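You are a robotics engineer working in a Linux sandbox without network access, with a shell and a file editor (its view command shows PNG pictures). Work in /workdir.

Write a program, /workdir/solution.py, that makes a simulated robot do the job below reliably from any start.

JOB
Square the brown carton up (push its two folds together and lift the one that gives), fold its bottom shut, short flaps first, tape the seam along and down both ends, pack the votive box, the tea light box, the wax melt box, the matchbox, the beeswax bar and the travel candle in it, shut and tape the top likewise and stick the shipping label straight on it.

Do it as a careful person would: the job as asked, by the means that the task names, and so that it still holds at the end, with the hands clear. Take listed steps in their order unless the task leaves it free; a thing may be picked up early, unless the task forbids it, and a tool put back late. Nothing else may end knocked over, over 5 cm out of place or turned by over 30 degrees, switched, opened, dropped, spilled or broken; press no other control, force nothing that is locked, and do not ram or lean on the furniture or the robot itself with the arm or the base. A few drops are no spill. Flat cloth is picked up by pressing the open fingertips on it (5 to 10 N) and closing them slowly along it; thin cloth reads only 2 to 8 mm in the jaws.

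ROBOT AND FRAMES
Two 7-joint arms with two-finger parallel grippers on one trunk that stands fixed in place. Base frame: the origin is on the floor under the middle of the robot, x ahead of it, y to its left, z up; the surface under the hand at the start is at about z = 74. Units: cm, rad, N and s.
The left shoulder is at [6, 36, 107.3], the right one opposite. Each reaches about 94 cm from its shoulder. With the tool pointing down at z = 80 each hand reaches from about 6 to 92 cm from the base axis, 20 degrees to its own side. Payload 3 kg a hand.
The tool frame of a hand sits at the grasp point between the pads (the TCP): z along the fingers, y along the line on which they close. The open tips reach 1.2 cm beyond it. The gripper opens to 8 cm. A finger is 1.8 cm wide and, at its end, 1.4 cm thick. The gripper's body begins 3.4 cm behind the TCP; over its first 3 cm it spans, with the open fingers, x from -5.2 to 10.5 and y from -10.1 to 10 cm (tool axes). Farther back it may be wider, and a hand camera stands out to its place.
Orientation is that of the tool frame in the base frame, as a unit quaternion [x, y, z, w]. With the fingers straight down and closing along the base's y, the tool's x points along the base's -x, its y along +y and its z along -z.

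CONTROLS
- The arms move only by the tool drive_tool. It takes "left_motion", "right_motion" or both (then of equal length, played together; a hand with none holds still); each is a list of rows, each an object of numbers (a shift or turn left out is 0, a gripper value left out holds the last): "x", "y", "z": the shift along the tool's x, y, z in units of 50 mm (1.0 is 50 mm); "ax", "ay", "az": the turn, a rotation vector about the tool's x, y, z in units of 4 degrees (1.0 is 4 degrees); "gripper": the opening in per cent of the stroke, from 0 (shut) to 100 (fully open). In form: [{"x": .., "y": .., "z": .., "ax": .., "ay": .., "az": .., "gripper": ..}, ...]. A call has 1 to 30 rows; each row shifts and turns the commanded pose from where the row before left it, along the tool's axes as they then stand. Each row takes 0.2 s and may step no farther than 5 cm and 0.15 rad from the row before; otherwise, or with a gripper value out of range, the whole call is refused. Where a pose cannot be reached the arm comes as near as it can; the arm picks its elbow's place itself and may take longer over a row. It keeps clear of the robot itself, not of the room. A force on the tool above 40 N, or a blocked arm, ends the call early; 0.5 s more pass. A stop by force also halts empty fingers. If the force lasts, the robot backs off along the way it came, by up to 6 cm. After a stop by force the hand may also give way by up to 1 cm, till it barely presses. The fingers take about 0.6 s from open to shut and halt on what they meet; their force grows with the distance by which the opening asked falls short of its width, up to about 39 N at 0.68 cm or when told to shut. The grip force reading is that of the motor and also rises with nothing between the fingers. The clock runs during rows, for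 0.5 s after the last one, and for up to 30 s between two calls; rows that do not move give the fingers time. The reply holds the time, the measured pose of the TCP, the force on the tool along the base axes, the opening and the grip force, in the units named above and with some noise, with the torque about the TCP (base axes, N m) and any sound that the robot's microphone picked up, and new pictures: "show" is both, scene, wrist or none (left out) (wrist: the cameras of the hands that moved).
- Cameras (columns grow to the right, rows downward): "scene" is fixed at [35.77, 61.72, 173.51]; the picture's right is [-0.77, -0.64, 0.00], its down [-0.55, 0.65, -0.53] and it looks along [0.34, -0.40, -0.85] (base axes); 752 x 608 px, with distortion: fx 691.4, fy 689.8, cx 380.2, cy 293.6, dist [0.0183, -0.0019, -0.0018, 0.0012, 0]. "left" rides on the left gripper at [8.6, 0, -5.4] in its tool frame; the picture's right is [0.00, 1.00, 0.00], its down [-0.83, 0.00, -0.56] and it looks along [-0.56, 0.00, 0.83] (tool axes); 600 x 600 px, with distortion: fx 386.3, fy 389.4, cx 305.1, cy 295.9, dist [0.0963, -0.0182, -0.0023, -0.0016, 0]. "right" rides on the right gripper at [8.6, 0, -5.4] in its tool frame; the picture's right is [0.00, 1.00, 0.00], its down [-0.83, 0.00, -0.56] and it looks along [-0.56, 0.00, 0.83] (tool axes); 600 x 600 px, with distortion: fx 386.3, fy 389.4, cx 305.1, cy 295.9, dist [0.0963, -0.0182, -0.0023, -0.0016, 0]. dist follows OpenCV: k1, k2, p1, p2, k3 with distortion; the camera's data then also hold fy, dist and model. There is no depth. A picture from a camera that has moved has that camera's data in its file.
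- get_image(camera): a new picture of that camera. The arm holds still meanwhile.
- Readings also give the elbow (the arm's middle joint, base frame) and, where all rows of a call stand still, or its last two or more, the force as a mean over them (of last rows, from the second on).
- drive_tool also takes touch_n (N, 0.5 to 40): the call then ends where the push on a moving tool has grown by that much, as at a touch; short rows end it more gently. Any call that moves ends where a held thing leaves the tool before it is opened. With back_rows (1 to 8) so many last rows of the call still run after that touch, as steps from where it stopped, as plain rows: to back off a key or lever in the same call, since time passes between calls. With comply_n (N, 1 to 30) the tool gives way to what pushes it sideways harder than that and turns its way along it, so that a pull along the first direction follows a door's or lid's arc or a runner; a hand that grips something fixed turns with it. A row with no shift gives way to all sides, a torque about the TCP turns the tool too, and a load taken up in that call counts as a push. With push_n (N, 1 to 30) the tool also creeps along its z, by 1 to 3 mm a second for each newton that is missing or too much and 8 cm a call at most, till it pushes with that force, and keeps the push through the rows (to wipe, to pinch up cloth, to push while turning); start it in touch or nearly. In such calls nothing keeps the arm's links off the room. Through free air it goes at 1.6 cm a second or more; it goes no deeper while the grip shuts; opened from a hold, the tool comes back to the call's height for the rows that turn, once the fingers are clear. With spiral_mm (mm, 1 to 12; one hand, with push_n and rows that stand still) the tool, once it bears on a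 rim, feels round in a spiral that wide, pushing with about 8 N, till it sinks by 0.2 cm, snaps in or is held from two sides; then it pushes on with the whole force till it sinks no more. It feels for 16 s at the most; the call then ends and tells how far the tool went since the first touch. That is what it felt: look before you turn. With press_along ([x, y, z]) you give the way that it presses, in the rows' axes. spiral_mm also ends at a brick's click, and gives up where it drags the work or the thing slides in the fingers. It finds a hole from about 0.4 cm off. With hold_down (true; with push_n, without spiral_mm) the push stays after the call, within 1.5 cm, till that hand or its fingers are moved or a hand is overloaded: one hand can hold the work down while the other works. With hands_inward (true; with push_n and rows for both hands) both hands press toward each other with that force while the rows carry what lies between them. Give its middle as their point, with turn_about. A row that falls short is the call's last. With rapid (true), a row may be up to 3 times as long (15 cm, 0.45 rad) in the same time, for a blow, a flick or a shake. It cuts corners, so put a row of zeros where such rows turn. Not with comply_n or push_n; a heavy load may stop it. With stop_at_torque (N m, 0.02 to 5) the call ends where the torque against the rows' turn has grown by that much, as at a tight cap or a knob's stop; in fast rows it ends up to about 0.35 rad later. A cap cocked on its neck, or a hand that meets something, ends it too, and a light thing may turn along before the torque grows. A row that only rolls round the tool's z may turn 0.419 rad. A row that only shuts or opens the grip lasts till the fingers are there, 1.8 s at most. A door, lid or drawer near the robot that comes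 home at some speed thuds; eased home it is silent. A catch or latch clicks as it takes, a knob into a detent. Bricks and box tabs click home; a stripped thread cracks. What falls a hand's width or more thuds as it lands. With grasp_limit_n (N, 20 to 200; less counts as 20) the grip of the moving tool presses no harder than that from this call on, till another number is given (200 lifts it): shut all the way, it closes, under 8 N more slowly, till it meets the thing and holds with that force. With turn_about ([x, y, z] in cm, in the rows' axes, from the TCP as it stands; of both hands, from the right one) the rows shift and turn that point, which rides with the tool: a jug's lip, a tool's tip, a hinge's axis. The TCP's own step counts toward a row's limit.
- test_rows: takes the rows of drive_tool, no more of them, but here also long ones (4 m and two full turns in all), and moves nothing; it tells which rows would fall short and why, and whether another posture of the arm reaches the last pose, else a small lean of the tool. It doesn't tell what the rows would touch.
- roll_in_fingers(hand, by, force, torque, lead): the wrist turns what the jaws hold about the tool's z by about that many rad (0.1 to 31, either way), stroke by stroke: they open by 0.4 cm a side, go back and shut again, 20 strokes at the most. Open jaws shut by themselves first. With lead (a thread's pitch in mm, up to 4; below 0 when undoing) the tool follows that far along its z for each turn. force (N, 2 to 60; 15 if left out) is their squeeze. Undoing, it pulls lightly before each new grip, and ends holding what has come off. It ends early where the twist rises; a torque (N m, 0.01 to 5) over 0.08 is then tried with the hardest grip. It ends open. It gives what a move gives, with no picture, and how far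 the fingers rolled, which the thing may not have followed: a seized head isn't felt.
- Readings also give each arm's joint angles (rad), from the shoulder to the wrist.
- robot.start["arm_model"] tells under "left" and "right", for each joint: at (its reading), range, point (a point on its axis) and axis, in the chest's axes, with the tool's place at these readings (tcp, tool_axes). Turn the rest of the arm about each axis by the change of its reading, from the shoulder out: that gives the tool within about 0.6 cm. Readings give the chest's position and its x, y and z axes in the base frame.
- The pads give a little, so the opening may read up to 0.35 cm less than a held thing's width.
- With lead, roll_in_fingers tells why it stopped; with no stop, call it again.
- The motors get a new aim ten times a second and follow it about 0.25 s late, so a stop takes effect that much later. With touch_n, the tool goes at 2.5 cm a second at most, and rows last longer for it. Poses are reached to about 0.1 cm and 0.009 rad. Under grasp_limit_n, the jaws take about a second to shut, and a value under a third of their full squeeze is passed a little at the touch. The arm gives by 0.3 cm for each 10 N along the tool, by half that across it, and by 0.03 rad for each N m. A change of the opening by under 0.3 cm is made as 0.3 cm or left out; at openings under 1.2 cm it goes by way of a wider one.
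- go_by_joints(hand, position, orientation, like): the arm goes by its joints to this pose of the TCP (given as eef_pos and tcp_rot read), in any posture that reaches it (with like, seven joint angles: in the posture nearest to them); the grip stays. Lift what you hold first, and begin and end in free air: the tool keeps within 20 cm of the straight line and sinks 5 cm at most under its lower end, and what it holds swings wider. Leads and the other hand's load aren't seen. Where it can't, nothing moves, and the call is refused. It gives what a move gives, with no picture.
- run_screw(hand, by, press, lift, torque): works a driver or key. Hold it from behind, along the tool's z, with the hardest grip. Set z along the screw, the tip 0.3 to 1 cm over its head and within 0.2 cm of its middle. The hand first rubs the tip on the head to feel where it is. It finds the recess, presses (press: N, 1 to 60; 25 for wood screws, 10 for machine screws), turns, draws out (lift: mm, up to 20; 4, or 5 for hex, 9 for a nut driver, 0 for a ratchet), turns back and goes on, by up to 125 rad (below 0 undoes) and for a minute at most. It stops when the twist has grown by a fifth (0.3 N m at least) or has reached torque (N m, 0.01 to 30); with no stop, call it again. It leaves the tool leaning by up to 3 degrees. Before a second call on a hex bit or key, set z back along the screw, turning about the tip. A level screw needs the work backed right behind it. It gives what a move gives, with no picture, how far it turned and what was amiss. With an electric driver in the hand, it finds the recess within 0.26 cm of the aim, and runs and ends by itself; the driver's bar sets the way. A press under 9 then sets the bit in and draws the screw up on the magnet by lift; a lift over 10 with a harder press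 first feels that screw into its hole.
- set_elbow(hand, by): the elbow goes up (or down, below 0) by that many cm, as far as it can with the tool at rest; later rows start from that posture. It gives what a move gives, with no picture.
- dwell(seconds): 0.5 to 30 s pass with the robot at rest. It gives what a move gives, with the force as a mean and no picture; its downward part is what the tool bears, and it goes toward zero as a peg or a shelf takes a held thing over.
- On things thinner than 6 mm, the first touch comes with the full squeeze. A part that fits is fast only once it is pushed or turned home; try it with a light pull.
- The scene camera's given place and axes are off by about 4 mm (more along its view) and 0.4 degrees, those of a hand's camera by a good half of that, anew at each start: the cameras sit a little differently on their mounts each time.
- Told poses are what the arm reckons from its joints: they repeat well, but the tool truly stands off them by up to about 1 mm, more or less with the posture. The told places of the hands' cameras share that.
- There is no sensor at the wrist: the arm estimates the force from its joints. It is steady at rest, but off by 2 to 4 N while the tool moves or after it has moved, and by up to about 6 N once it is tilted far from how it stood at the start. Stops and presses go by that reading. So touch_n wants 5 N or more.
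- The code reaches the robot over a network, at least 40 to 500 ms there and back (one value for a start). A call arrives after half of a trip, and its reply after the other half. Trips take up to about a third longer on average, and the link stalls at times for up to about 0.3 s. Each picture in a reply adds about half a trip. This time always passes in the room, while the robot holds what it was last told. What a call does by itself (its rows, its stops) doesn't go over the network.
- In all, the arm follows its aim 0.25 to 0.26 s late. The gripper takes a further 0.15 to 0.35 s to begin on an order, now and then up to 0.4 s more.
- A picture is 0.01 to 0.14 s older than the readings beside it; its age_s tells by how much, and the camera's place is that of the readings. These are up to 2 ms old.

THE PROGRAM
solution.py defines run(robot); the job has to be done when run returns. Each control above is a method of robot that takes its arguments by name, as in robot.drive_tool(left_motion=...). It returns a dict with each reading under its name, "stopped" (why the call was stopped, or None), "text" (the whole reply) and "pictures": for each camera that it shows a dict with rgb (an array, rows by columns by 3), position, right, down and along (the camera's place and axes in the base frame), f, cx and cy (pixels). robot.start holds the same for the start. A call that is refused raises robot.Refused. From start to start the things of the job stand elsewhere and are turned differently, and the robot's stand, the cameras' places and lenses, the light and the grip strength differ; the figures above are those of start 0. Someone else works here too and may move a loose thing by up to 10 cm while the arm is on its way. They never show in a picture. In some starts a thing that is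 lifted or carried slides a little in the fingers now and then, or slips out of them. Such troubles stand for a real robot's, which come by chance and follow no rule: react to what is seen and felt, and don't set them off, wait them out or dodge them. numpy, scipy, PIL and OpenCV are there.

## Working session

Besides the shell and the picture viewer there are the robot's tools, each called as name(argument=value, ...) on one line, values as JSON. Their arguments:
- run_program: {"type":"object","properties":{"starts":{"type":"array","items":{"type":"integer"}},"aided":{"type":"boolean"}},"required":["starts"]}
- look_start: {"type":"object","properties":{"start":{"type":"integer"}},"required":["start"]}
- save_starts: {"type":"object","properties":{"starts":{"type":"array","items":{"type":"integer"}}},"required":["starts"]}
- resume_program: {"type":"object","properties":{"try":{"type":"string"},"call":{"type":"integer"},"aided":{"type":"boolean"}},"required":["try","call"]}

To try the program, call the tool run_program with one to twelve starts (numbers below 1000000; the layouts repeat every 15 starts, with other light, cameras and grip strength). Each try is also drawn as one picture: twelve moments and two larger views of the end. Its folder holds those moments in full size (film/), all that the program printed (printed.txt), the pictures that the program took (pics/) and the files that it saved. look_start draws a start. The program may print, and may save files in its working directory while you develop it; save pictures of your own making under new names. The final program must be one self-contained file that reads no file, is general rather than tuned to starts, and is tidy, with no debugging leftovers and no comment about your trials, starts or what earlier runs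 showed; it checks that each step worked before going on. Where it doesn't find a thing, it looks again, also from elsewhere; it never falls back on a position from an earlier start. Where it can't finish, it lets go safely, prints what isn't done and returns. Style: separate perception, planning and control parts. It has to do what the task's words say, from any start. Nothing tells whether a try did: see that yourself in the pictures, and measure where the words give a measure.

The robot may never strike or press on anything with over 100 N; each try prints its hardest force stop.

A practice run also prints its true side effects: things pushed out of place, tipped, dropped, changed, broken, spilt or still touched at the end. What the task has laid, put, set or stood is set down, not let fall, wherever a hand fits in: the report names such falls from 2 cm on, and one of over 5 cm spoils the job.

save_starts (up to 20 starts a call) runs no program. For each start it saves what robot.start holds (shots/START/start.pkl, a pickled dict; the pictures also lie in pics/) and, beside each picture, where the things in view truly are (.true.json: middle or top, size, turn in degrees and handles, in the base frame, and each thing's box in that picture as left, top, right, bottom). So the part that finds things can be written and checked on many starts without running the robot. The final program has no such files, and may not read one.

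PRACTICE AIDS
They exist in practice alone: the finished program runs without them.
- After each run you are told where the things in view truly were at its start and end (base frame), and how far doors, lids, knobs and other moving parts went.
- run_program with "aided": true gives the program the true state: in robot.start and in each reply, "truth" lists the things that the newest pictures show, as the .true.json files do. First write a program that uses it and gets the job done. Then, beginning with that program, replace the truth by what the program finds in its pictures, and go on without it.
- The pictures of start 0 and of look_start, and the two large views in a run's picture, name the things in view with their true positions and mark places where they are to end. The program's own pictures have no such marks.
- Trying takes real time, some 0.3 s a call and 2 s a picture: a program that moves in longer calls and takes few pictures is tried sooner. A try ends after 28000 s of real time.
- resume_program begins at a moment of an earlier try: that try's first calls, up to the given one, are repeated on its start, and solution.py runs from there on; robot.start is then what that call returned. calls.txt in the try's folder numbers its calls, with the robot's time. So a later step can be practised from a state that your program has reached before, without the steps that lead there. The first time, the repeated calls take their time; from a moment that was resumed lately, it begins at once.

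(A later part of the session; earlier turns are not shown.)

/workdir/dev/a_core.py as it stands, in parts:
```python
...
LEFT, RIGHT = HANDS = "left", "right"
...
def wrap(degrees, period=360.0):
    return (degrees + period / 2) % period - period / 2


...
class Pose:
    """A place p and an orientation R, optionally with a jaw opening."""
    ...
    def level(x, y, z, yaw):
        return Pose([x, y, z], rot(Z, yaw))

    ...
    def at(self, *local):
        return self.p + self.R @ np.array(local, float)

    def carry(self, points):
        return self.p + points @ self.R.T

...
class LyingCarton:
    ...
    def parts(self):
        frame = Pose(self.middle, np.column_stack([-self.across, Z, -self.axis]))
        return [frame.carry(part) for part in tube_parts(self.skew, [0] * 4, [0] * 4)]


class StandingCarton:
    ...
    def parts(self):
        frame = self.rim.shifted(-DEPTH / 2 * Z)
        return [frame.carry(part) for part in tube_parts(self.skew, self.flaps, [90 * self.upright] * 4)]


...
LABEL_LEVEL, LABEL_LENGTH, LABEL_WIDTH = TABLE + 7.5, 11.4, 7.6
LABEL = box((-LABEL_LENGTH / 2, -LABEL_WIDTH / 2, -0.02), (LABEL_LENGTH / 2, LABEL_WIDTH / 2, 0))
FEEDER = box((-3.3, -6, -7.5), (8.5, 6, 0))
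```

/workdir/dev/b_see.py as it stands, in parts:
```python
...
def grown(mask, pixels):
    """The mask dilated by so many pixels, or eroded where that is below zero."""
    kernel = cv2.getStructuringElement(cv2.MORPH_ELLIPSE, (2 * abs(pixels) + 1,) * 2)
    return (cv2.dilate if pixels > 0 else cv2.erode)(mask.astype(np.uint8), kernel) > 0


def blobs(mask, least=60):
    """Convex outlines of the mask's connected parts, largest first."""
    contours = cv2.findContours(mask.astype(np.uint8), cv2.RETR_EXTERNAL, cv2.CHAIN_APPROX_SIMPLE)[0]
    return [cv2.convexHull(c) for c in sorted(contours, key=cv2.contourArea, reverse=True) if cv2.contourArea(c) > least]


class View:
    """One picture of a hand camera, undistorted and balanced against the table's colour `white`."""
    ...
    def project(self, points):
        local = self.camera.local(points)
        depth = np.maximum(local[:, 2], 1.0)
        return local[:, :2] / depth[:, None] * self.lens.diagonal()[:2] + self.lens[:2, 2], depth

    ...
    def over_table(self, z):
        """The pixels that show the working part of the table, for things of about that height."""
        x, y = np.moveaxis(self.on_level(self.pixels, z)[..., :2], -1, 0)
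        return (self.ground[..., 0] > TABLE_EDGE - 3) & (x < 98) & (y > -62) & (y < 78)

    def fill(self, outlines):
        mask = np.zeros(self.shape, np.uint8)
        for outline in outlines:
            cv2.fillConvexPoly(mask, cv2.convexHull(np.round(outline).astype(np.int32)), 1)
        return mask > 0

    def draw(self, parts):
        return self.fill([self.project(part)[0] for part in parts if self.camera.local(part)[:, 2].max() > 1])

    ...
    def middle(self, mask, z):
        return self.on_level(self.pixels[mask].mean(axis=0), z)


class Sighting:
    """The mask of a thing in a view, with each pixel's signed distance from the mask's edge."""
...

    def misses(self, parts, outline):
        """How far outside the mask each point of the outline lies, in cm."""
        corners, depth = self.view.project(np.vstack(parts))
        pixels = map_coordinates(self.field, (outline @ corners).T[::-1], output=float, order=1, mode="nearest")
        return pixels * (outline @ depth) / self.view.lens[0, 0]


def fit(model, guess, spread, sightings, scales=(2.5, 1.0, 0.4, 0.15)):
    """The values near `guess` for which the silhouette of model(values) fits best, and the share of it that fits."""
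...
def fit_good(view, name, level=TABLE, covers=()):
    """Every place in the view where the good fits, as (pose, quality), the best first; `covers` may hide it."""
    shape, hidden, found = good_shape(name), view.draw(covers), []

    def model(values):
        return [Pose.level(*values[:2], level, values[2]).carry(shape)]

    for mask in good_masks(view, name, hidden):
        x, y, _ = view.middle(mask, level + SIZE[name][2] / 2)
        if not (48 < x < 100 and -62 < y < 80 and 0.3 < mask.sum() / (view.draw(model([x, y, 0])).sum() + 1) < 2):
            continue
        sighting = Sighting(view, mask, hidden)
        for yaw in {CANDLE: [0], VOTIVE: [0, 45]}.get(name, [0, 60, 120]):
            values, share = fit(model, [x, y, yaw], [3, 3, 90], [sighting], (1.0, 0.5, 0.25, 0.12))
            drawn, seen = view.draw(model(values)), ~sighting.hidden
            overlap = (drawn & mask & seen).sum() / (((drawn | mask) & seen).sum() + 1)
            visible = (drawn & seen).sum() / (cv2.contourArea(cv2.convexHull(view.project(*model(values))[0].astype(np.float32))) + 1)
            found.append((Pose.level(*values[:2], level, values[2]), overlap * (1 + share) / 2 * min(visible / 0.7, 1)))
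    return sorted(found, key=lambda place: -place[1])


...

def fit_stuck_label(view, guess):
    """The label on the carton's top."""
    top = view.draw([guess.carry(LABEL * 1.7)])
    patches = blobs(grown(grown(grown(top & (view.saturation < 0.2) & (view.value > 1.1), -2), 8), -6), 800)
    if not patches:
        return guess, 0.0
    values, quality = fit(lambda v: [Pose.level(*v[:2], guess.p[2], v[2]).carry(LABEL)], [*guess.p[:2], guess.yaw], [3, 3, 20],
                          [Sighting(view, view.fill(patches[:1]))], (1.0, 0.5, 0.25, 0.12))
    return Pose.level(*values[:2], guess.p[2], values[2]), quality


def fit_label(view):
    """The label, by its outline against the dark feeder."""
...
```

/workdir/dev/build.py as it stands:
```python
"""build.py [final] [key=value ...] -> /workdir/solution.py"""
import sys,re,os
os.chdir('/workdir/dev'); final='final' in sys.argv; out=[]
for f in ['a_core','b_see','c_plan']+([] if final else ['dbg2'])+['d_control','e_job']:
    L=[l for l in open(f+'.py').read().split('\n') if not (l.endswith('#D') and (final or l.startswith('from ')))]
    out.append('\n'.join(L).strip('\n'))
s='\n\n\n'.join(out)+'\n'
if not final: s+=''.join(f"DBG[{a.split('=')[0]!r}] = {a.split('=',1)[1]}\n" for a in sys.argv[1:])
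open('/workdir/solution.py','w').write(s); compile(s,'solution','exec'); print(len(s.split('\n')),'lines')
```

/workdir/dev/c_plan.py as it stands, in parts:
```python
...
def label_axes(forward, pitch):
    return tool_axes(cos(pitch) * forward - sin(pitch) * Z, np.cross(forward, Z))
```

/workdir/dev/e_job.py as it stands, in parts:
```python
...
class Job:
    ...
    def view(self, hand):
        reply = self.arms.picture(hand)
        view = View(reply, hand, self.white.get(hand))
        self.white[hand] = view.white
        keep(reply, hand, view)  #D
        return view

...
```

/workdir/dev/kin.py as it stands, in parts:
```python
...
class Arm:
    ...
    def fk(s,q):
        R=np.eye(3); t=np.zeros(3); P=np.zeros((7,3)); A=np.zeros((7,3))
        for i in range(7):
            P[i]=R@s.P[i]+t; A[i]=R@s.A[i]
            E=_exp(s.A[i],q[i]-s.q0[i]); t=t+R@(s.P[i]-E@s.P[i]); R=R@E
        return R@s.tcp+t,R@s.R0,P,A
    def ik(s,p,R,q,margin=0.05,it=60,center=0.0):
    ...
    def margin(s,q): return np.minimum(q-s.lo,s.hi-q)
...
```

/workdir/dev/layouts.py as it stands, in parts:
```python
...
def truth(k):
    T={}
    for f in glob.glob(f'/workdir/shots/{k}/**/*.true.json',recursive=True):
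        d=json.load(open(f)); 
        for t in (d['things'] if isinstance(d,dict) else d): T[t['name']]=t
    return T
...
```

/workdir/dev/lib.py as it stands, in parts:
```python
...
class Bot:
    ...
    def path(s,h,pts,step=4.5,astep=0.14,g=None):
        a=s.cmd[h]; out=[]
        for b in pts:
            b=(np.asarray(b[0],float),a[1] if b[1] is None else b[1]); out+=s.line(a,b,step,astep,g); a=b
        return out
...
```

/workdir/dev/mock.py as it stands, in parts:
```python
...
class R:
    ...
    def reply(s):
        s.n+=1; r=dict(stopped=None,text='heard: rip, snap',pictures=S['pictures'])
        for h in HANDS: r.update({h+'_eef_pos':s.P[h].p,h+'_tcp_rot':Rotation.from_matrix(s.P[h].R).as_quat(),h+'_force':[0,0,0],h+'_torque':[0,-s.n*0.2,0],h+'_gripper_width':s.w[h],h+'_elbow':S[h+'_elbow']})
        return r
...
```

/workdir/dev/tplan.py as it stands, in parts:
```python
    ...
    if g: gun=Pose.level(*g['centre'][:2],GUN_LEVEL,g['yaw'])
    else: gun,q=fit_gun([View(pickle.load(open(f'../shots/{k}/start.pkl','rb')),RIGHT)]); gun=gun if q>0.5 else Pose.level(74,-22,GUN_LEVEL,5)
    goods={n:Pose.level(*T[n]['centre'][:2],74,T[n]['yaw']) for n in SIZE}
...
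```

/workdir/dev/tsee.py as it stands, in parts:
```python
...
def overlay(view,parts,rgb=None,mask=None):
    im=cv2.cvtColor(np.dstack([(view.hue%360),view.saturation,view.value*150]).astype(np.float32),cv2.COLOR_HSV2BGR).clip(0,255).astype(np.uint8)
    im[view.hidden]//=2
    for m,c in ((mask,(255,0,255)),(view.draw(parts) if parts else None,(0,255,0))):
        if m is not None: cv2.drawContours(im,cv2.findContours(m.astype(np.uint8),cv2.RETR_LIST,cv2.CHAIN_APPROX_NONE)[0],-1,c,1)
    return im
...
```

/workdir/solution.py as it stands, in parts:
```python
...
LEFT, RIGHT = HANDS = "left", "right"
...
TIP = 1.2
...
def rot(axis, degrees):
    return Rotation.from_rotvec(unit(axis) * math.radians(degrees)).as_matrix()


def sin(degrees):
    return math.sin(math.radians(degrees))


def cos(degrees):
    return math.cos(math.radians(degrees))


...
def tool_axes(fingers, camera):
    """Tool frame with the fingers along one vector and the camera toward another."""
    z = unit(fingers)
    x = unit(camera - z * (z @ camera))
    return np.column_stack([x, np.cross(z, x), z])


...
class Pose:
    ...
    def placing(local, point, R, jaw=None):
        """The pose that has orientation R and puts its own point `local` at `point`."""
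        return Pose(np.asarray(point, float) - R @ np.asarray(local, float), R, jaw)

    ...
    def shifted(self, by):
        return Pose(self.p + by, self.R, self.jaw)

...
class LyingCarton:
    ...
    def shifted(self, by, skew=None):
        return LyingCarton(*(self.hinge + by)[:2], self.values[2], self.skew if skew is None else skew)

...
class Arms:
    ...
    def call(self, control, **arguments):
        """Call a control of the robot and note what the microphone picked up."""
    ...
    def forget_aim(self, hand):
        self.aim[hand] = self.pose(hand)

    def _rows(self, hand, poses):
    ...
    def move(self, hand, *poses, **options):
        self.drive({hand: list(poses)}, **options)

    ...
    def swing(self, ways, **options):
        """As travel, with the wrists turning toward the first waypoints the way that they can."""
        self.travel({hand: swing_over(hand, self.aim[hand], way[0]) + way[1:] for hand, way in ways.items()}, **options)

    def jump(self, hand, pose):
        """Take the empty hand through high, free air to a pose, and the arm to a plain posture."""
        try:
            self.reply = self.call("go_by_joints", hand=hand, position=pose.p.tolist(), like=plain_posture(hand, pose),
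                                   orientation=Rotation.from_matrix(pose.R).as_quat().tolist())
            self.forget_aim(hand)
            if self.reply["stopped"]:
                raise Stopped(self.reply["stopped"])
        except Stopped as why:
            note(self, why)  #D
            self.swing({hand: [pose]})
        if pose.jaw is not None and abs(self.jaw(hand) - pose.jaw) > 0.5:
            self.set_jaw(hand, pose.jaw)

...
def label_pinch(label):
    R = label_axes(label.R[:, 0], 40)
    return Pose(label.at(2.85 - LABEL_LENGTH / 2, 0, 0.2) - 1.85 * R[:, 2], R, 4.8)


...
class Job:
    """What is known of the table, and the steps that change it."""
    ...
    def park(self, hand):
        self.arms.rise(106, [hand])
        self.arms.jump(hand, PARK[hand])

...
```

run_program(starts=[1], aided=true)

```text
start 1: the program ran to its end; ended at 1007 s after 487 calls; force stops 0; side effects: pc carton front top is still touched; picture: runs/060_start1/film.png
truly, at the start (base frame, cm): brown carton middle [73.0, 18.0, 74.2], turned -90.0 degrees; votive box middle [73.2, 57.1, 76.1], turned 25.0 degrees; brown carton inside top [68.5, 18.0, 82.3], turned -90.0 degrees; tea light box middle [73.5, 46.4, 75.7], turned -29.0 degrees; wax melt box middle [85.4, 47.4, 75.4], turned -173.0 degrees; matchbox middle [67.3, 34.0, 74.9], turned -155.0 degrees; beeswax bar middle [86.1, 36.8, 75.1], turned -153.0 degrees; travel candle middle [65.2, 56.2, 75.8], turned 12.0 degrees; shipping label middle [77.5, -34.0, 81.5], turned -90.0 degrees; red tape gun middle [73.9, -19.1, 76.9], turned 10.0 degrees; brown carton right bottom flap middle [64.3, -1.0, 74.5], turned to -0.0 degrees (shut 90.0, open 0.0); brown carton right wall middle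 [73.0, -1.0, 74.5], turned to 2.0 degrees (shut 90.0, open 0.0); brown carton back bottom flap middle [63.9, 2.0, 75.1], turned to 0.0 degrees (shut 90.0, open 0.0); brown carton back wall middle [73.0, 2.0, 75.1], turned to 178.0 degrees (shut 90.0, open 0.0); brown carton right top flap middle [81.7, -1.0, 74.5], turned to -0.0 degrees (shut 90.0, open 0.0); brown carton back top flap middle [82.1, 2.0, 75.1], turned to 0.0 degrees (shut 90.0, open 0.0)
truly, at the end (base frame, cm): brown carton middle [61.7, 18.1, 79.2], turned -2.0 degrees; shipping label middle [77.5, -34.0, 81.5], turned -90.0 degrees; brown carton front top flap middle [61.5, 14.0, 84.3], turned to 90.3 degrees (shut 90.0, open 0.0); brown carton left top flap middle [54.3, 10.3, 83.9], turned to 90.0 degrees (shut 90.0, open 0.0); brown carton right top flap middle [68.5, 9.6, 83.9], turned to 90.0 degrees (shut 90.0, open 0.0); brown carton back top flap middle [61.4, 5.8, 84.3], turned to 90.2 degrees (shut 90.0, open 0.0); brown carton left wall middle [50.2, 10.4, 79.2], turned to 89.2 degrees (shut 90.0, open 0.0); brown carton right wall middle [72.6, 9.5, 79.2], turned to 89.2 degrees (shut 90.0, open 0.0); brown carton back wall middle [61.2, 1.7, 79.2], turned to 90.8 degrees (shut 90.0, open 0.0); label feeder middle [80.1, -34.0, 77.7], turned -90.0 degrees; red tape gun middle [74.3, -18.5, 76.9], turned 11.0 degrees
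truly, parts that move: brown carton right bottom flap turns from 90 (shut) to 0 (open) degrees: -0 at the start, -0 to 121.1 on the way, 89.7 at the end; brown carton right wall turns from 90 (shut) to 0 (open) degrees: 2 at the start, 2 to 135 on the way, 89.2 at the end; brown carton back bottom flap turns from 90 (shut) to 0 (open) degrees: 0 at the start, -2.5 to 90.3 on the way, 90 at the end; brown carton back wall turns from 90 (shut) to 0 (open) degrees: 178 at the start, 45 to 178 on the way, 90.8 at the end; brown carton right top flap turns from 90 (shut) to 0 (open) degrees: -0 at the start, -0 to 124.9 on the way, 90 at the end; brown carton back top flap turns from 90 (shut) to 0 (open) degrees: 0 at the start, -90 to 90.3 on the way, 90.2 at the end; brown carton left bottom flap turns from 90 (shut) to 0 (open) degrees: 0 at the start, 0 to 122.1 on the way, 89.7 at the end; brown carton front bottom flap turns from 90 (shut) to 0 (open) degrees: 0 at the start, -1.5 to 90.3 on the way, 90 at the end
in row 10 (left hand): the force on the tool changed by as much as was asked; the commanded pose now lies on the row's lin; down vot 0.28 F2 w4.7; in [0.6,3.4,2.1] y1 t0; tra e0.1,0.0,0; !309 set_down<pack_good<pack: stopped in row 9 (left hand): the force on the tool changed by as much as was asked; the commanded pose now lies on the row's line; down tra -0.14 F2 w5.4; in [-0.1,-4.1,5.2] y-25 t0; wax e0.1,-0.1,-0; !328 set_down<pack_good<pack: stopped in row 9 (left hand): the force on the tool changed by as much as was asked; the commanded pose now lies on the row's line; down wax -0.12 F2 w4.9; in [-0.0,3.1,5.6] y-0 t0; mat e0.3,-0.0,-0; !347 set_down<pack_good<pack: stopped in row 10 (left hand): the force on the tool changed by as much as was asked; the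 commanded pose now lies on the row's lin; down mat -0.05 F1 w3.8; in [0.0,-4.3,8.0] y-0 t0; bee e0.1,-0.2,-0; !366 set_down<pack_good<pack: stopped in row 8 (left hand): the force on the tool changed by as much as was asked; the commanded pose now lies on the row's line; down bee -0.08 F4 w3.0; in [0.1,3.3,8.1] y-0 t0; 
[370] shut: C@376 q0.92 61.6,9.8,0,91,1,-51,5,-55 e-0.0,0.4,0 th89 b-54f-54l1r0; confirm 0.95; C@392 q0.98 61.2,9.8,-1,91,85,-51,78,-55 e-0.0,0.3,0 th89 b-54f-54l63r67; confirm 1.00; C@414 q1.00 61.1,10.3,-2,91,81,87,90,90 e-0.2,0.4,0 th89 b90f90l90r90; gun q0.84; gun q0.88; touch 0.0 12.7,-5.57 T-0.3 Fz-6 r; bite 2.0 11.4,-4.79 T-1.1 Fz-6 w2.3 ; far wall 11.2,-0.48 T-0.8 Fz-5 w2.3 r; top 9.9,0.94 T0.0 Fz-8 r; top 9.3,0.78 T-0.0 Fz-5 r; top 8.3,0.80 T0.2 Fz1 rr; top 4.9,0.79 T0.3 Fz0 rrr; top 0.1,0.77 T-0.1 Fz2 rrrrrr; top -4.9,0.78 T-0.4 Fz5 rrrrrrr; along the seam -10.1,0.76 T-0.4 Fz3 rrrrrrrrrr; near -12.0,-1.53 T0.3 Fz-6 r; near wall -12.0,-5.56 T0.3 Fz-6 rrsr; cut 10 -12.1,-5.83 T0.4 Fz-7 ; C@466 q0.91 61.1,10.3,-2,91,84,84,90,86 e-0.3,0.4,-0 th89 b90f90l90r90; 
[466] stick: C@470 q0.91 61.1,10.3,-2,92,84,84,90,87 e-0.3,0.4,-0 th89 b90f90l90r90; lab e-28.0,5.0,-0 q0.04; lab e-18.3,8.1,38 q0.06; lab e0.4,0.1,0 q0.87; lab e0.3,0.2,0 q0.90; !487 take_label<put_label_on: right hand out of reach, approached as far as the arm can: row 3 (row 3: joint 6 at its end (1 is at the shoulder); short by 2.7 c; Trying again: right hand out of reach, approached as far as the arm can: row 3 (row 3: joint 6 at its end (1 is at the shoulder); short by 2.7 cm and 0.0 rad)
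FAILED@487 ['put_label_on:1757', 'take_label:1388', 'travel:983']
 L[61.4,16.6,86.0]F[-9,1,21]w8.0 R[66.9,-33.8,91.6]F[1,0,3]w4.8;
```

```bash
cd /workdir/runs/060_start1; sed 's/![0-9]* set_down[^;]*;[^;]*;//g' printed.txt | head -c 3000
```

```text
[0] find: gun e0.3,0.3,1 q0.84; C@12 q0.93 73.0,7.2,-0,2 e0.0,0.2,-0,-0; 
[13] lay: mat e0.1,0.2,-0;  down mat 0.09 F1 w5.8; 
[30] square: C@34 q0.94 73.0,7.2,0,1 e0.0,0.2,0,-1; drag [-4.  3.]; C@44 q0.93 69.4,9.8,-0,1 e0.0,0.2,-0,-1; confirm 1.00; C@69 q0.93 67.3,-2.1,-0,29 e0.0,0.1,-0,0; confirm 0.97; C@94 q0.91 67.4,-2.9,-0,81 e0.0,0.2,1,1; 
[94] stand: C@98 q0.92 67.4,-2.9,-0,81 e0.1,0.2,1,1; confirm 0.98; C@115 q0.86 61.8,9.1,-1,78,-1,-4,11,2 e-0.2,0.3,-1 th79 b0f0l0r-0; 
[115] shut: C@119 q0.87 61.8,9.1,-1,78,-1,-4,18,3 e-0.2,0.2,-1 th79 b0f0l0r-0; confirm 0.94; C@132 q0.83 61.3,9.4,-6,87,82,-3,77,0 e-0.1,0.4,-1 th87 b-1f-2l65r64; confirm 0.87; C@153 q1.00 61.8,8.8,-9,89,86,91,90,90 e0.0,0.5,1 th89 b90f90l90r90; gun q0.83; gun e0.4,0.3,1 q0.86; touch -0.3 12.7,-5.58 T-0.7 Fz-6 r; bite 2.0 10.9,-4.86 T-1.0 Fz-7 w2.4 ; far wall 10.7,-0.49 T-0.8 Fz-6 w2.4 r; top 9.7,1.00 T0.0 Fz-7 r; top 9.2,0.79 T0.1 Fz-5 r; top 8.3,0.78 T-0.1 Fz-0 rr; top 4.8,0.80 T0.1 Fz1 rrr; top -0.0,0.78 T-0.1 Fz2 rrrrrr; top -5.0,0.75 T-0.3 Fz3 rrrrrrr; along the seam -10.1,0.77 T-0.4 Fz2 rrrrrrrrr; near -12.0,-1.54 T0.2 Fz-5 r; near wall -12.0,-5.63 T0.3 Fz-4 rr; cut 10 -11.9,-5.79 T0.5 Fz-6 ; C@208 q0.83 62.0,8.7,-10,89,83,88,89,88 e-0.1,0.3,-1 th89 b90f90l90r90; 
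[208] turn: C@212 q0.81 61.9,8.8,-10,89,82,87,89,87 e-0.2,0.3,-1 th89 b90f90l90r90; confirm 0.85; C@232 q0.88 61.6,9.6,-1,92,-1,-1,5,1 e-0.3,0.4,-1 th89 b0f0l0r0; 
[232] pack: C@236 q0.95 61.6,9.5,-0,92,-2,-2,7,2 e-0.2,0.3,-0 th89 b0f0l0r0; confirm 1.00; C@251 q0.94 61.7,9.9,0,91,1,-51,1,-55 e0.1,0.4,0 th89 b-54f-54l-0r0; tea e-0.2,0.3,1;  down tea 0.42 F2 w4.1; in [0.5,-3.6,1.7] y1 t0; vot e0.2,-0.0,0;  down vot 0.28 F2 w4.7; in [0.6,3.4,2.1] y1 t0; tra e0.1,0.0,0;  down tra -0.14 F2 w5.4; in [-0.1,-4.1,5.2] y-25 t0; wax e0.1,-0.1,-0;  down wax -0.12 F2 w4.9; in [-0.0,3.1,5.6] y-0 t0; mat e0.3,-0.0,-0;  down mat -0.05 F1 w3.8; in [0.0,-4.3,8.0] y-0 t0; bee e0.1,-0.2,-0;  down bee -0.08 F4 w3.0; in [0.1,3.3,8.1] y-0 t0; 
[370] shut: C@376 q0.92 61.6,9.8,0,91,1,-51,5,-55 e-0.0,0.4,0 th89 b-54f-54l1r0; confirm 0.95; C@392 q0.98 61.2,9.8,-1,91,85,-51,78,-55 e-0.0,0.3,0 th89 b-54f-54l63r67; confirm 1.00; C@414 q1.00 61.1,10.3,-2,91,81,87,90,90 e-0.2,0.4,0 th89 b90f90l90r90; gun q0.84; gun q0.88; touch 0.0 12.7,-5.57 T-0.3 Fz-6 r; bite 2.0 11.4,-4.79 T-1.1 Fz-6 w2.3 ; far wall 11.2,-0.48 T-0.8 Fz-5 w2.3 r; top 9.9,0.94 T0.0 Fz-8 r; top 9.3,0.78 T-0.0 Fz-5 r; top 8.3,0.80 T0.2 Fz1 rr; top 4.9,0.79 T0.3 Fz0 rrr; top 0.1,0.77 T-0.1 Fz2 rrrrrr; top -4.9,0.78 T-0.4 Fz5 rrrrrrr; along the seam -10.1,0.76 T-0.4 Fz3 rrrrrrrrrr; near -12.0,-1.53 T0.3 Fz-6 r; near wall -12.0,-5.56 T0.3 Fz-6 rrsr; cut 10 -12.1,-5.83 T0.4 Fz-7 ; C@466 q0.91 61.1,10.3,-2,91,84,84,90,86 e-0.3,0.4,-0 th89 b90f90l90r90; 
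[466] stick: C@470 q0.91 61.1,10.3,-2,92,84,84,90,87 e-0.3,0.4,-0 th89 b90f90l90r90; lab e-28.0,5.0,-0 q0.04; lab e-18.3,8.1,38 q0.06; lab e0.4,0.1,0 q0.87; lab e0.3,0.2,0 q0.90; !487 take_label<put_label_on: right hand out of 
```

View /workdir/runs/060_start1/film.png

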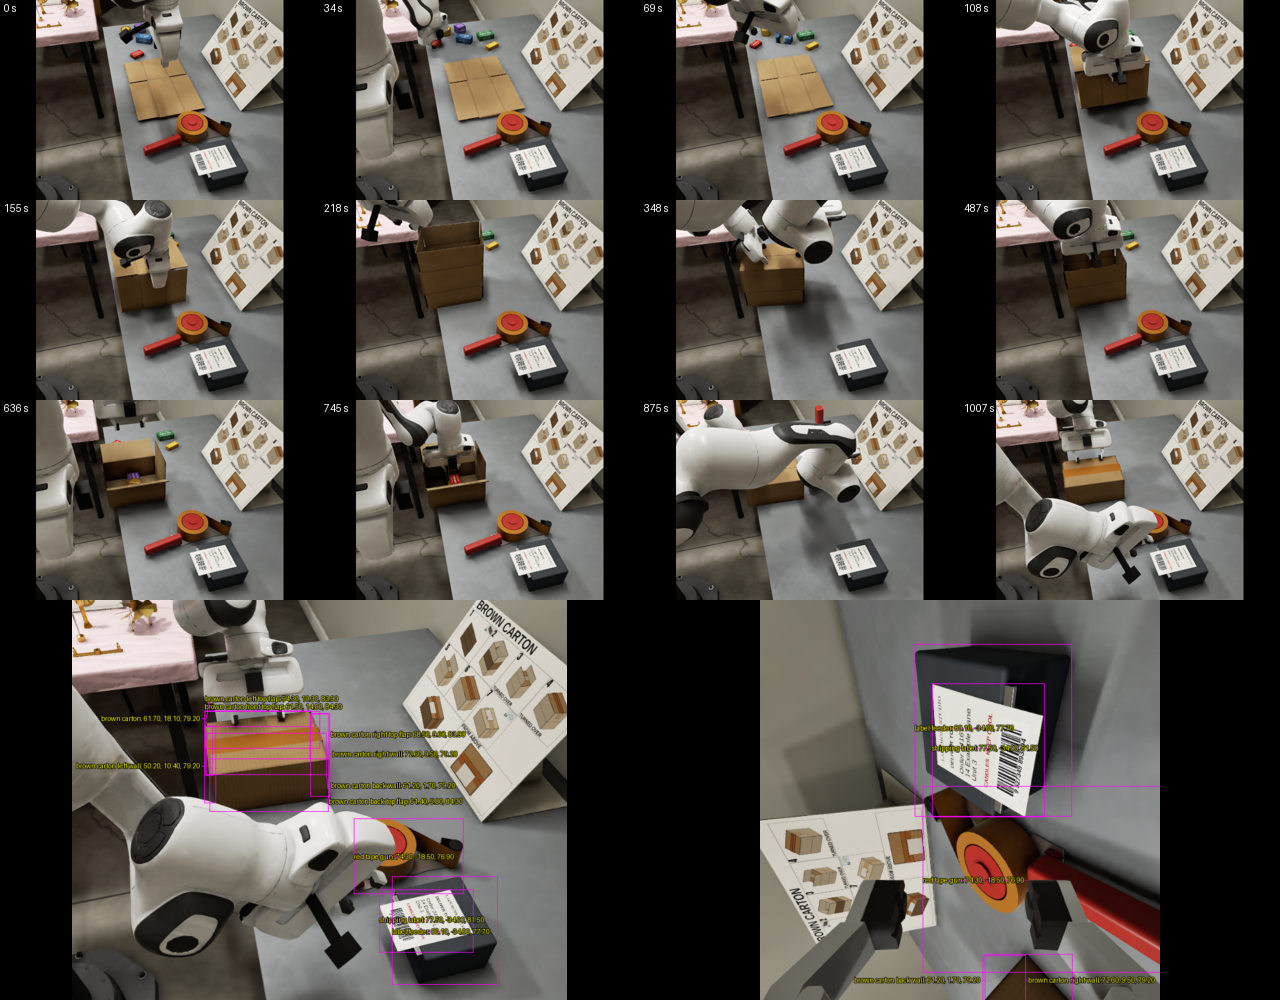

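```bash
cd /workdir/dev; cat kin.py | head -48; cat > tv.py <<'E'
import sys,pickle,glob
from b_see import *
from tsee import overlay
def load(run,n):
    f=glob.glob(f'/workdir/runs/{run}*/v{n:03d}*.pkl')[0]; r,h,w=pickle.load(open(f,'rb')); return View(r,h,w),r
def tru(r):
    T=r.get('truth') or []; return {t['name']:t for t in (T['things'] if isinstance(T,dict) else T)}
def show(ims,cols=4,w=330):
    ims=[cv2.resize(i,(w,w),interpolation=cv2.INTER_AREA) for i in ims]; ims+=[ims[0]*0]*(-len(ims)%cols)
    cv2.imwrite('/workdir/dev/m.png',np.vstack([np.hstack(ims[i:i+cols]) for i in range(0,len(ims),cols)]))
E
ls ../runs/060_start1/v4[6-9]*; python - <<'E'
from tv import *
import os
ims=[]
for n in sorted(int(os.path.basename(f)[1:4]) for f in glob.glob('../runs/060_start1/v4[7-9]*'))[1:]:
    v,r=load('060',n); l,q=fit_label(v); print(n,q,np.degrees(r['right_joint angles']).round())
    ims.append(overlay(v,[l.carry(LABEL),l.carry(FEEDER)] if l else None,mask=(v.value<0.55)&(v.saturation<0.5)))
show(ims)
E
```

```text
import numpy as np, math
from scipy.spatial.transform import Rotation as Rot
def _exp(w,a):
    x,y,z=w; c,s=math.cos(a),math.sin(a); C=1-c
    return np.array([[c+x*x*C,x*y*C-z*s,x*z*C+y*s],[y*x*C+z*s,c+y*y*C,y*z*C-x*s],[z*x*C-y*s,z*y*C+x*s,c+z*z*C]])
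def logR(R):
    v=np.array([R[2,1]-R[1,2],R[0,2]-R[2,0],R[1,0]-R[0,1]])/2; s=np.linalg.norm(v); c=(np.trace(R)-1)/2
    if c<-0.9: return Rot.from_matrix(R).as_rotvec()
    return v if s<1e-9 else v/s*math.atan2(s,c)
class Arm:
    def __init__(s,start,h):
        m=start['arm_model'][h]; o=np.array(start['chest position'])
        s.q0=np.array(m['at']); s.lo,s.hi=np.array(m['range']).T
        s.P=np.array(m['point'])+o; s.A=np.array(m['axis']); s.A/=np.linalg.norm(s.A,axis=1)[:,None]
        s.tcp=np.array(m['tcp'])+o; s.R0=Rot.from_matrix(np.array(m['tool_axes']).T).as_matrix()
    def fk(s,q):
        R=np.eye(3); t=np.zeros(3); P=np.zeros((7,3)); A=np.zeros((7,3))
        for i in range(7):
            P[i]=R@s.P[i]+t; A[i]=R@s.A[i]
            E=_exp(s.A[i],q[i]-s.q0[i]); t=t+R@(s.P[i]-E@s.P[i]); R=R@E
        return R@s.tcp+t,R@s.R0,P,A
    def ik(s,p,R,q,margin=0.05,it=60,center=0.0):
        q=np.clip(np.array(q,float),s.lo+margin,s.hi-margin)
        for k in range(it):
            x,X,P,A=s.fk(q); e=np.r_[(p-x)/30,logR(R@X.T)]
            if np.linalg.norm(e)<5e-4 and (center==0 or k>it//2): break
            J=np.vstack([np.cross(A,x-P).T/30,A.T]); free=np.ones(7,bool)
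            for _ in range(3):
                Jf=J*free; G=Jf.T@np.linalg.inv(Jf@Jf.T+1e-3*np.eye(6)); d=G@e
                if center and k<it//2:
                    u=(q-(s.lo+s.hi)/2)/((s.hi-s.lo)/2); d+=(np.eye(7)-G@Jf)@(-center*u**5*free)
                bad=((q+d>s.hi-margin)&(d>0)|(q+d<s.lo+margin)&(d<0))&free&((q>s.hi-margin-1e-6)|(q<s.lo+margin+1e-6))
                if not bad.any(): break
                free&=~bad
            n=np.abs(d).max(); q=np.clip(q+d*min(1,0.3/max(n,1e-9)),s.lo+margin,s.hi-margin)
        x,X,P,A=s.fk(q)
        return q,np.linalg.norm(p-x),np.degrees(np.linalg.norm(logR(R@X.T)))
    def margin(s,q): return np.minimum(q-s.lo,s.hi-q)
def track(arm,poses,q,center=0.02):
    from core import between,turn_between
    out=[]
    for a,b in zip(poses,poses[1:]):
        n=int(max(np.linalg.norm(a.p-b.p)/2,turn_between(a.R,b.R)/4))+1; m=99; err=0
        for k in range(n):
            P=between(a,b,(k+1)/n); q,e,an=arm.ik(P.p,P.R,q,it=12,center=center); mm=np.degrees(arm.margin(q)); err=max(err,e)
            if mm.min()<m: m=mm.min(); j=mm.argmin()+1
        out.append(f'{np.degrees(q).round().astype(int).tolist()} m{m:.0f}@{j} e{err:.1f}')
    return out
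../runs/060_start1/v462l.pkl
../runs/060_start1/v466r.pkl
../runs/060_start1/v468l.pkl
../runs/060_start1/v470r.pkl
../runs/060_start1/v478r.pkl
../runs/060_start1/v480r.pkl
../runs/060_start1/v482r.pkl
../runs/060_start1/v485r.pkl
478 0.042101647584473614 [ 6.  7.  4. 98. -0. 77. 10.]
480 0.0581628380461738 [ -3.  12.  -1. 100.   0.  67. -17.]
482 0.8749647788109327 [20. 15. -1. 94. -0. 71. 38.]
485 0.8951387334974267 [  6.  18.  -5. 113.   1.  35.   1.]
```

View /workdir/dev/m.png

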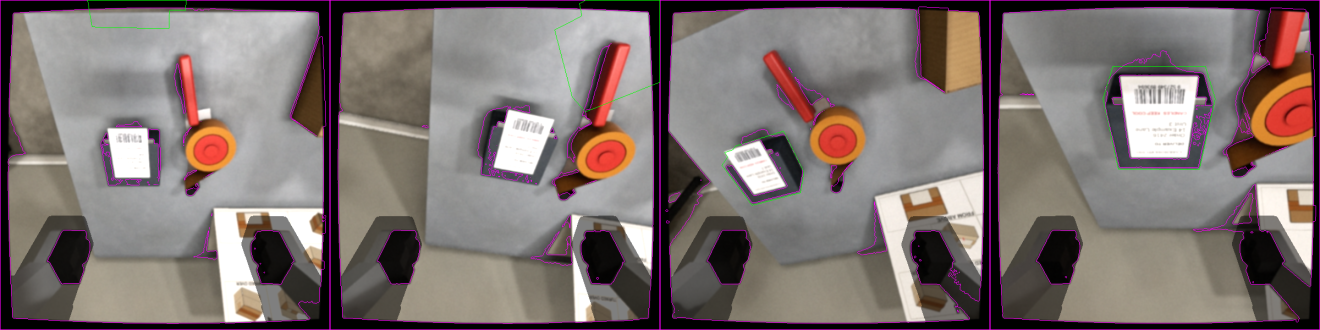

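```bash
cd /workdir/dev; python - <<'E'
s=open('b_see.py').read()
a=s.index('def fit_stuck_label')
s=s[:a]+'''def fit_label(view, level=LABEL_LEVEL):
    """The label, as the patch of its size that is brighter than the table."""
    best = None, 0.0

    def model(values):
        return [Pose.level(*values[:2], level, values[2]).carry(LABEL)]

    for brightness in (1.35, 1.2, 1.1, 1.55, 0.95):
        bright = (view.value > brightness) & (view.saturation < 0.22) & view.over_table(level) & ~view.hidden
        for outline in blobs(grown(grown(grown(grown(bright, -1), 1), 6), -6), 1500)[:4]:
            mask = view.fill([outline])
            x, y, _ = view.middle(mask, level)
            if not 0.6 < mask.sum() / (view.draw(model([x, y, 0])).sum() + 1) < 1.4:
                continue
            sighting = Sighting(view, mask)
            for yaw in (-30, 30):
                values, share = fit(model, [x, y, yaw], [3, 3, 60], [sighting], (1.0, 0.5, 0.25, 0.12))
                label = Pose.level(*values[:2], level, wrap(values[2], 180))
                best = max(best, (label, share * sighting.overlap(model(values))), key=lambda result: result[1])
        if best[1] > 0.85:
            break
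    return best
'''
s=s.replace('''            drawn, seen = view.draw(model(values)), ~sighting.hidden
            overlap = (drawn & mask & seen).sum() / (((drawn | mask) & seen).sum() + 1)
            visible = (drawn & seen).sum() / (cv2.contourArea(cv2.convexHull(view.project(*model(values))[0].astype(np.float32))) + 1)
            found.append((Pose.level(*values[:2], level, values[2]), overlap * (1 + share) / 2 * min(visible / 0.7, 1)))
''','''            found.append((Pose.level(*values[:2], level, values[2]), sighting.overlap(model(values)) * (1 + share) / 2))
''')
s=s.replace('''    def misses(self, parts, outline):''','''    def overlap(self, parts):
        """How well a single part covers the mask, from 0 to 1; lower where much of it is out of sight."""
        drawn, seen = self.view.draw(parts), ~self.hidden
        whole = cv2.contourArea(cv2.convexHull(self.view.project(parts[0])[0].astype(np.float32))) + 1
        return (drawn & self.mask & seen).sum() / (((drawn | self.mask) & seen).sum() + 1) * min((drawn & seen).sum() / whole / 0.7, 1)

    def misses(self, parts, outline):''')
open('b_see.py','w').write(s)
E
python - <<'E'
from tv import *
from layouts import truth
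from c_plan import *
import kin
for n in (478,480,482,485):
    v,r=load('060',n); l,q=fit_label(v); print(n,round(q,2),l.p.round(1),round(l.yaw,1))
o=[]
for k in range(35):
    s=pickle.load(open(f'../shots/{k}/start.pkl','rb')); t={**truth(k%15),**truth(k)}['shipping label']
    v=View(s,RIGHT); l,q=fit_label(v)
    if q>0.4: o.append(f"{k}:q{q:.2f} e{(l.p-t['centre'])[:2].round(1)}")
print(*o)
arm=kin.Arm(pickle.load(open('../shots/1/start.pkl','rb')),RIGHT)
for k in range(15):
    t={**truth(k+15),**truth(k)}['shipping label']; L=Pose.level(*t['centre'],t['yaw']+90); o=f"{k} {L.p[:2].round()} y{L.yaw:.0f}"
    for pitch in (40,):
      R=label_axes(L.R[:,0],pitch); P=Pose(L.at(-7.85,0,-0.3)-1.85*R[:,2],R)
      res=[]
      for like in ([-40,-50,60,115,50,20,-80],[40,-50,-60,115,-50,20,-10],[0,10,0,115,0,0,-45]):
        q,e,a=arm.ik(P.p,P.R,np.radians(like),it=120,center=0.05); res.append(f"{np.degrees(q).round().astype(int).tolist()}m{np.degrees(arm.margin(q)).min():.0f}{'!' if e>0.3 else ''}".replace(' ',''))
    if k%2==0: print(o,*res)
E
```

```text
478 0.97 [ 77.8 -33.7  81.5] 0.0
480 0.96 [ 77.6 -33.8  81.5] 0.1
482 0.98 [ 77.8 -33.9  81.5] 0.2
485 0.98 [ 77.8 -33.8  81.5] 0.2
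0:q0.61 e[ 8.6 41.6] 1:q0.83 e[0.4 0.3] 2:q0.47 e[ 5.4 28.5] 6:q0.53 e[ 0.5 30.7] 7:q0.51 e[15.6 43.1] 8:q0.77 e[17.3 41.4] 9:q0.53 e[14.7 28.5] 10:q0.91 e[-0.1  0.2] 11:q0.45 e[-20.8  11.5] 12:q0.58 e[14.9 55.9] 14:q0.46 e[ 8.9 32.2] 17:q0.52 e[-19.9  24. ] 20:q0.45 e[-15.   21.5] 23:q0.73 e[-0.3  0.3] 24:q0.76 e[ 0.7 -0.1] 27:q0.49 e[-9.8 62.2] 28:q0.53 e[ 6.  49.9] 34:q0.43 e[ 0.4 30. ]
0 [ 85. -37.] y4 [-14,47,14,116,0,-30,-103]m3 [161,-48,-161,116,2,-30,-108]m3! [-14,47,14,116,0,-30,-103]m3
2 [ 77. -36.] y3 [-5,35,1,131,-11,-30,-86]m3! [161,-38,-161,131,4,-30,-107]m3! [-11,34,9,132,-6,-30,-93]m3!
4 [ 80. -47.] y-7 [-9,40,-2,123,-8,-30,-84]m3! [155,-43,-161,122,10,-30,-111]m3! [-11,40,1,123,-6,-30,-88]m3!
6 [ 91. -25.] y-6 [-142,-60,143,99,-14,-18,-38]m15 [34,58,-27,99,10,-18,-67]m15 [37,59,-35,99,-8,-18,-46]m15
8 [ 77. -46.] y11 [-56,50,39,129,-13,-30,-126]m3 [119,-54,-133,130,-1,-29,-140]m4 [-54,49,37,129,-16,-30,-122]m3
10 [ 78. -34.] y0 [6,35,-2,131,6,-30,-91]m3! [161,-39,-161,130,2,-30,-103]m3! [17,37,-17,130,-9,-30,-73]m3!
12 [ 78. -44.] y0 [-38,41,31,130,5,-30,-117]m3! [150,-39,-160,130,-6,-30,-103]m3! [-40,43,34,129,10,-30,-123]m3!
14 [ 70. -45.] y3 [-61,38,43,145,-8,-30,-120]m3! [124,-37,-142,143,-12,-30,-114]m3! [-58,37,40,144,-11,-30,-116]m3!
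```

```bash
cd /workdir/dev; python - <<'E'
s=open('b_see.py').read()
s=s.replace('''            if not 0.6 < mask.sum() / (view.draw(model([x, y, 0])).sum() + 1) < 1.4:
''','''            size = mask.sum() / (view.draw(model([x, y, 0])).sum() + 1)
            if not 0.6 < size < 1.4 or np.median(whiteness[grown(mask, 8) & ~grown(mask, 3)]) > 0.65 * np.median(whiteness[mask]):
''').replace('''that is brighter than the table."""
    best = None, 0.0
''','''that is much whiter than what lies around it."""
    best, whiteness = (None, 0.0), view.value * (1 - view.saturation)
''')
open('b_see.py','w').write(s)
E
python - <<'E'
from tv import *
from layouts import truth
from c_plan import *
import kin
print([round(fit_label(load('060',n)[0])[1],2) for n in (478,480,482,485)])
o=[]
for k in range(35):
    s=pickle.load(open(f'../shots/{k}/start.pkl','rb')); t={**truth(k%15),**truth(k)}['shipping label']
    v=View(s,RIGHT); l,q=fit_label(v)
    if q>0.4: o.append(f"{k}:q{q:.2f} e{(l.p-t['centre'])[:2].round(1)}")
print(*o)
arm=kin.Arm(pickle.load(open('../shots/1/start.pkl','rb')),RIGHT); rng=np.random.default_rng(0)
for k in (1,4,14,6,7):
  t={**truth(k+15),**truth(k)}['shipping label']; L=Pose.level(*t['centre'],t['yaw']+90)
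  for pitch in (40,50):
    R=label_axes(L.R[:,0],pitch); P=Pose(L.at(-7.85,0,-0.3)-1.85*R[:,2],R); S=[]
    for i in range(150):
        q,e,a=arm.ik(P.p,P.R,arm.lo+(arm.hi-arm.lo)*rng.random(7),margin=0.02,it=50)
        if e<0.1 and a<0.5:
            el=arm.fk(q)[2][3]; S.append((np.degrees(arm.margin(q)).min(),np.degrees(q).round().astype(int).tolist(),el.round().astype(int).tolist()))
    S.sort(reverse=True); hi=[s for s in S if s[2][2]>104]
    print(k,L.p[:2].round(),round(L.yaw),pitch,*[f"m{s[0]:.0f}{s[1]}{s[2]}".replace(' ','') for s in (S[:1]+[h for h in hi if h[2][1]<-36][:1]+[h for h in hi if h[2][1]>-36][:1])])
E
```

```text
[np.float64(0.97), np.float64(0.96), np.float64(0.98), np.float64(0.98)]
0:q0.61 e[ 8.6 41.6] 1:q0.83 e[0.4 0.3] 6:q0.53 e[ 0.5 30.7] 7:q0.51 e[15.6 43.1] 8:q0.77 e[17.3 41.4] 9:q0.53 e[14.7 28.5] 10:q0.91 e[-0.1  0.2] 11:q0.45 e[-20.8  11.5] 12:q0.58 e[14.9 55.9] 23:q0.73 e[-0.3  0.3] 24:q0.76 e[ 0.7 -0.1] 28:q0.53 e[ 6.  49.9] 34:q0.43 e[-15.   13.6]
1 [ 78. -34.] 0 40 m16[112,-69,-115,123,-148,39,3][24,-62,116] m16[112,-69,-115,123,-148,39,3][24,-62,116] m16[76,77,-68,123,148,39,-172][21,-7,111]
1 [ 78. -34.] 0 50 m37[-58,54,56,118,-127,28,1][27,-56,122] m37[-58,54,56,118,-127,28,1][27,-56,122] m37[68,62,-62,119,127,31,-169][24,-11,119]
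4 [ 80. -47.] -7 40 m19[104,-74,-115,115,-145,35,-6][21,-65,113] m19[104,-74,-115,115,-145,35,-6][21,-65,113] m19[-129,-62,122,114,145,32,-190][30,-17,118]
4 [ 80. -47.] -7 50 m41[-47,45,33,107,-123,10,8][28,-53,125] m41[-47,45,33,107,-123,10,8][28,-53,125] m33[-126,-66,117,113,124,35,-167][30,-16,116]
14 [ 70. -45.] 3 40 m15[68,67,-69,139,149,56,-194][24,-11,117] m13[81,-86,-112,134,-148,35,-28][9,-69,107] m15[68,67,-69,139,149,56,-194][24,-11,117]
14 [ 70. -45.] 3 50 m33[-89,66,66,131,-131,29,-23][14,-66,117] m33[-89,66,66,131,-131,29,-23][14,-66,117] m27[70,72,-72,136,135,56,-180][24,-10,115]
6 [ 91. -25.] -6 40 m45[2,51,5,85,-117,12,32][36,-34,121] m41[-19,56,32,89,-123,26,19][36,-42,119] m45[2,51,5,85,-117,12,32][36,-34,121]
6 [ 91. -25.] -6 50 m45[-15,54,26,88,-94,20,-4][36,-40,120] m45[-15,54,26,88,-94,20,-4][36,-40,120] m38[44,61,-34,89,72,5,-120][32,-18,117]
7 [ 77. -46.] -25 40 m29[-37,37,32,118,-135,33,44][28,-47,128] m29[-37,37,32,118,-135,33,44][28,-47,128] m25[5,33,-12,114,-139,17,69][30,-35,129]
7 [ 77. -46.] -25 50 m48[-29,35,21,115,-116,20,30][29,-45,129] m48[-29,35,21,115,-116,20,30][29,-45,129] m36[44,51,-42,109,121,3,-162][30,-20,122]
```

```bash
cd /workdir/dev; python build.py; cat >> ../solution.py <<'E'
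def run(robot):
    job=Job(robot); a=job.arms; top=Pose.level(62,10,84.55,-2)
    a.swing({LEFT:[Pose(top.at(0,14,16),tool_axes(-Z,Y),8)]})
    a.move(LEFT,Pose.placing([0.9,0,TIP],top.at(0,6.3,1.5),rot(X,-35)@tool_axes(-Z,Y),8))
    place=top*Pose.level(0,-3.5,0,0); e1=place.R[:,0]; far=place.at(6,0,0)
    hold=lambda c,l,p:Pose(far+l*(sin(c)*Z-cos(c)*e1),label_axes(e1,p))
    for name,like in (('out',[-60,60,55,120,-135,30,0]),('in',[68,62,-62,120,135,35,-170]),('low',[-70,70,80,120,-60,-10,-60]),('lowin',[70,70,-80,120,60,-10,-100])):
      print('\n'+name,end=' ')
      for x,y,yaw in ((78,-34,0),(70,-45,3),(91,-25,-6),(77,-46,-25),(77,-46,11)):
        L=Pose.level(x,y,81.5,yaw); f=L.R[:,0]; P=label_pinch(L); H=P.shifted(16*Z-8*f)
        try:
            a.reply=a.call('go_by_joints',hand=RIGHT,position=H.p.tolist(),orientation=Rotation.from_matrix(H.R).as_quat().tolist(),like=np.radians(like).tolist()); a.forget_aim(RIGHT)
        except Stopped as e: print('REF',str(e)[25:90],end=' | '); continue
        q=np.degrees(a.reply['right_joint angles']).round().astype(int).tolist()
        way=[P.shifted(-5*f-0.5*Z),P,P.shifted(-7*f+16*Z),hold(58,10.35,50).shifted(6*Z),hold(58,10.35,50),hold(14.5,9.75,58),hold(14.5,9.75,58).shifted(-4.5*e1),hold(14.5,9.75,58).shifted(-7.5*e1+8*Z)]
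        t=robot.test_rows(right_motion=a._rows(RIGHT,way))['text']
        import re
        print(str(q).replace(' ',''),re.findall(r'row (\d+): (joint \d|\w+ \w+)',t)[:3],end=' | ')
      job.park(RIGHT)
    print(t[-300:])
E
```

```text
1789 lines
```

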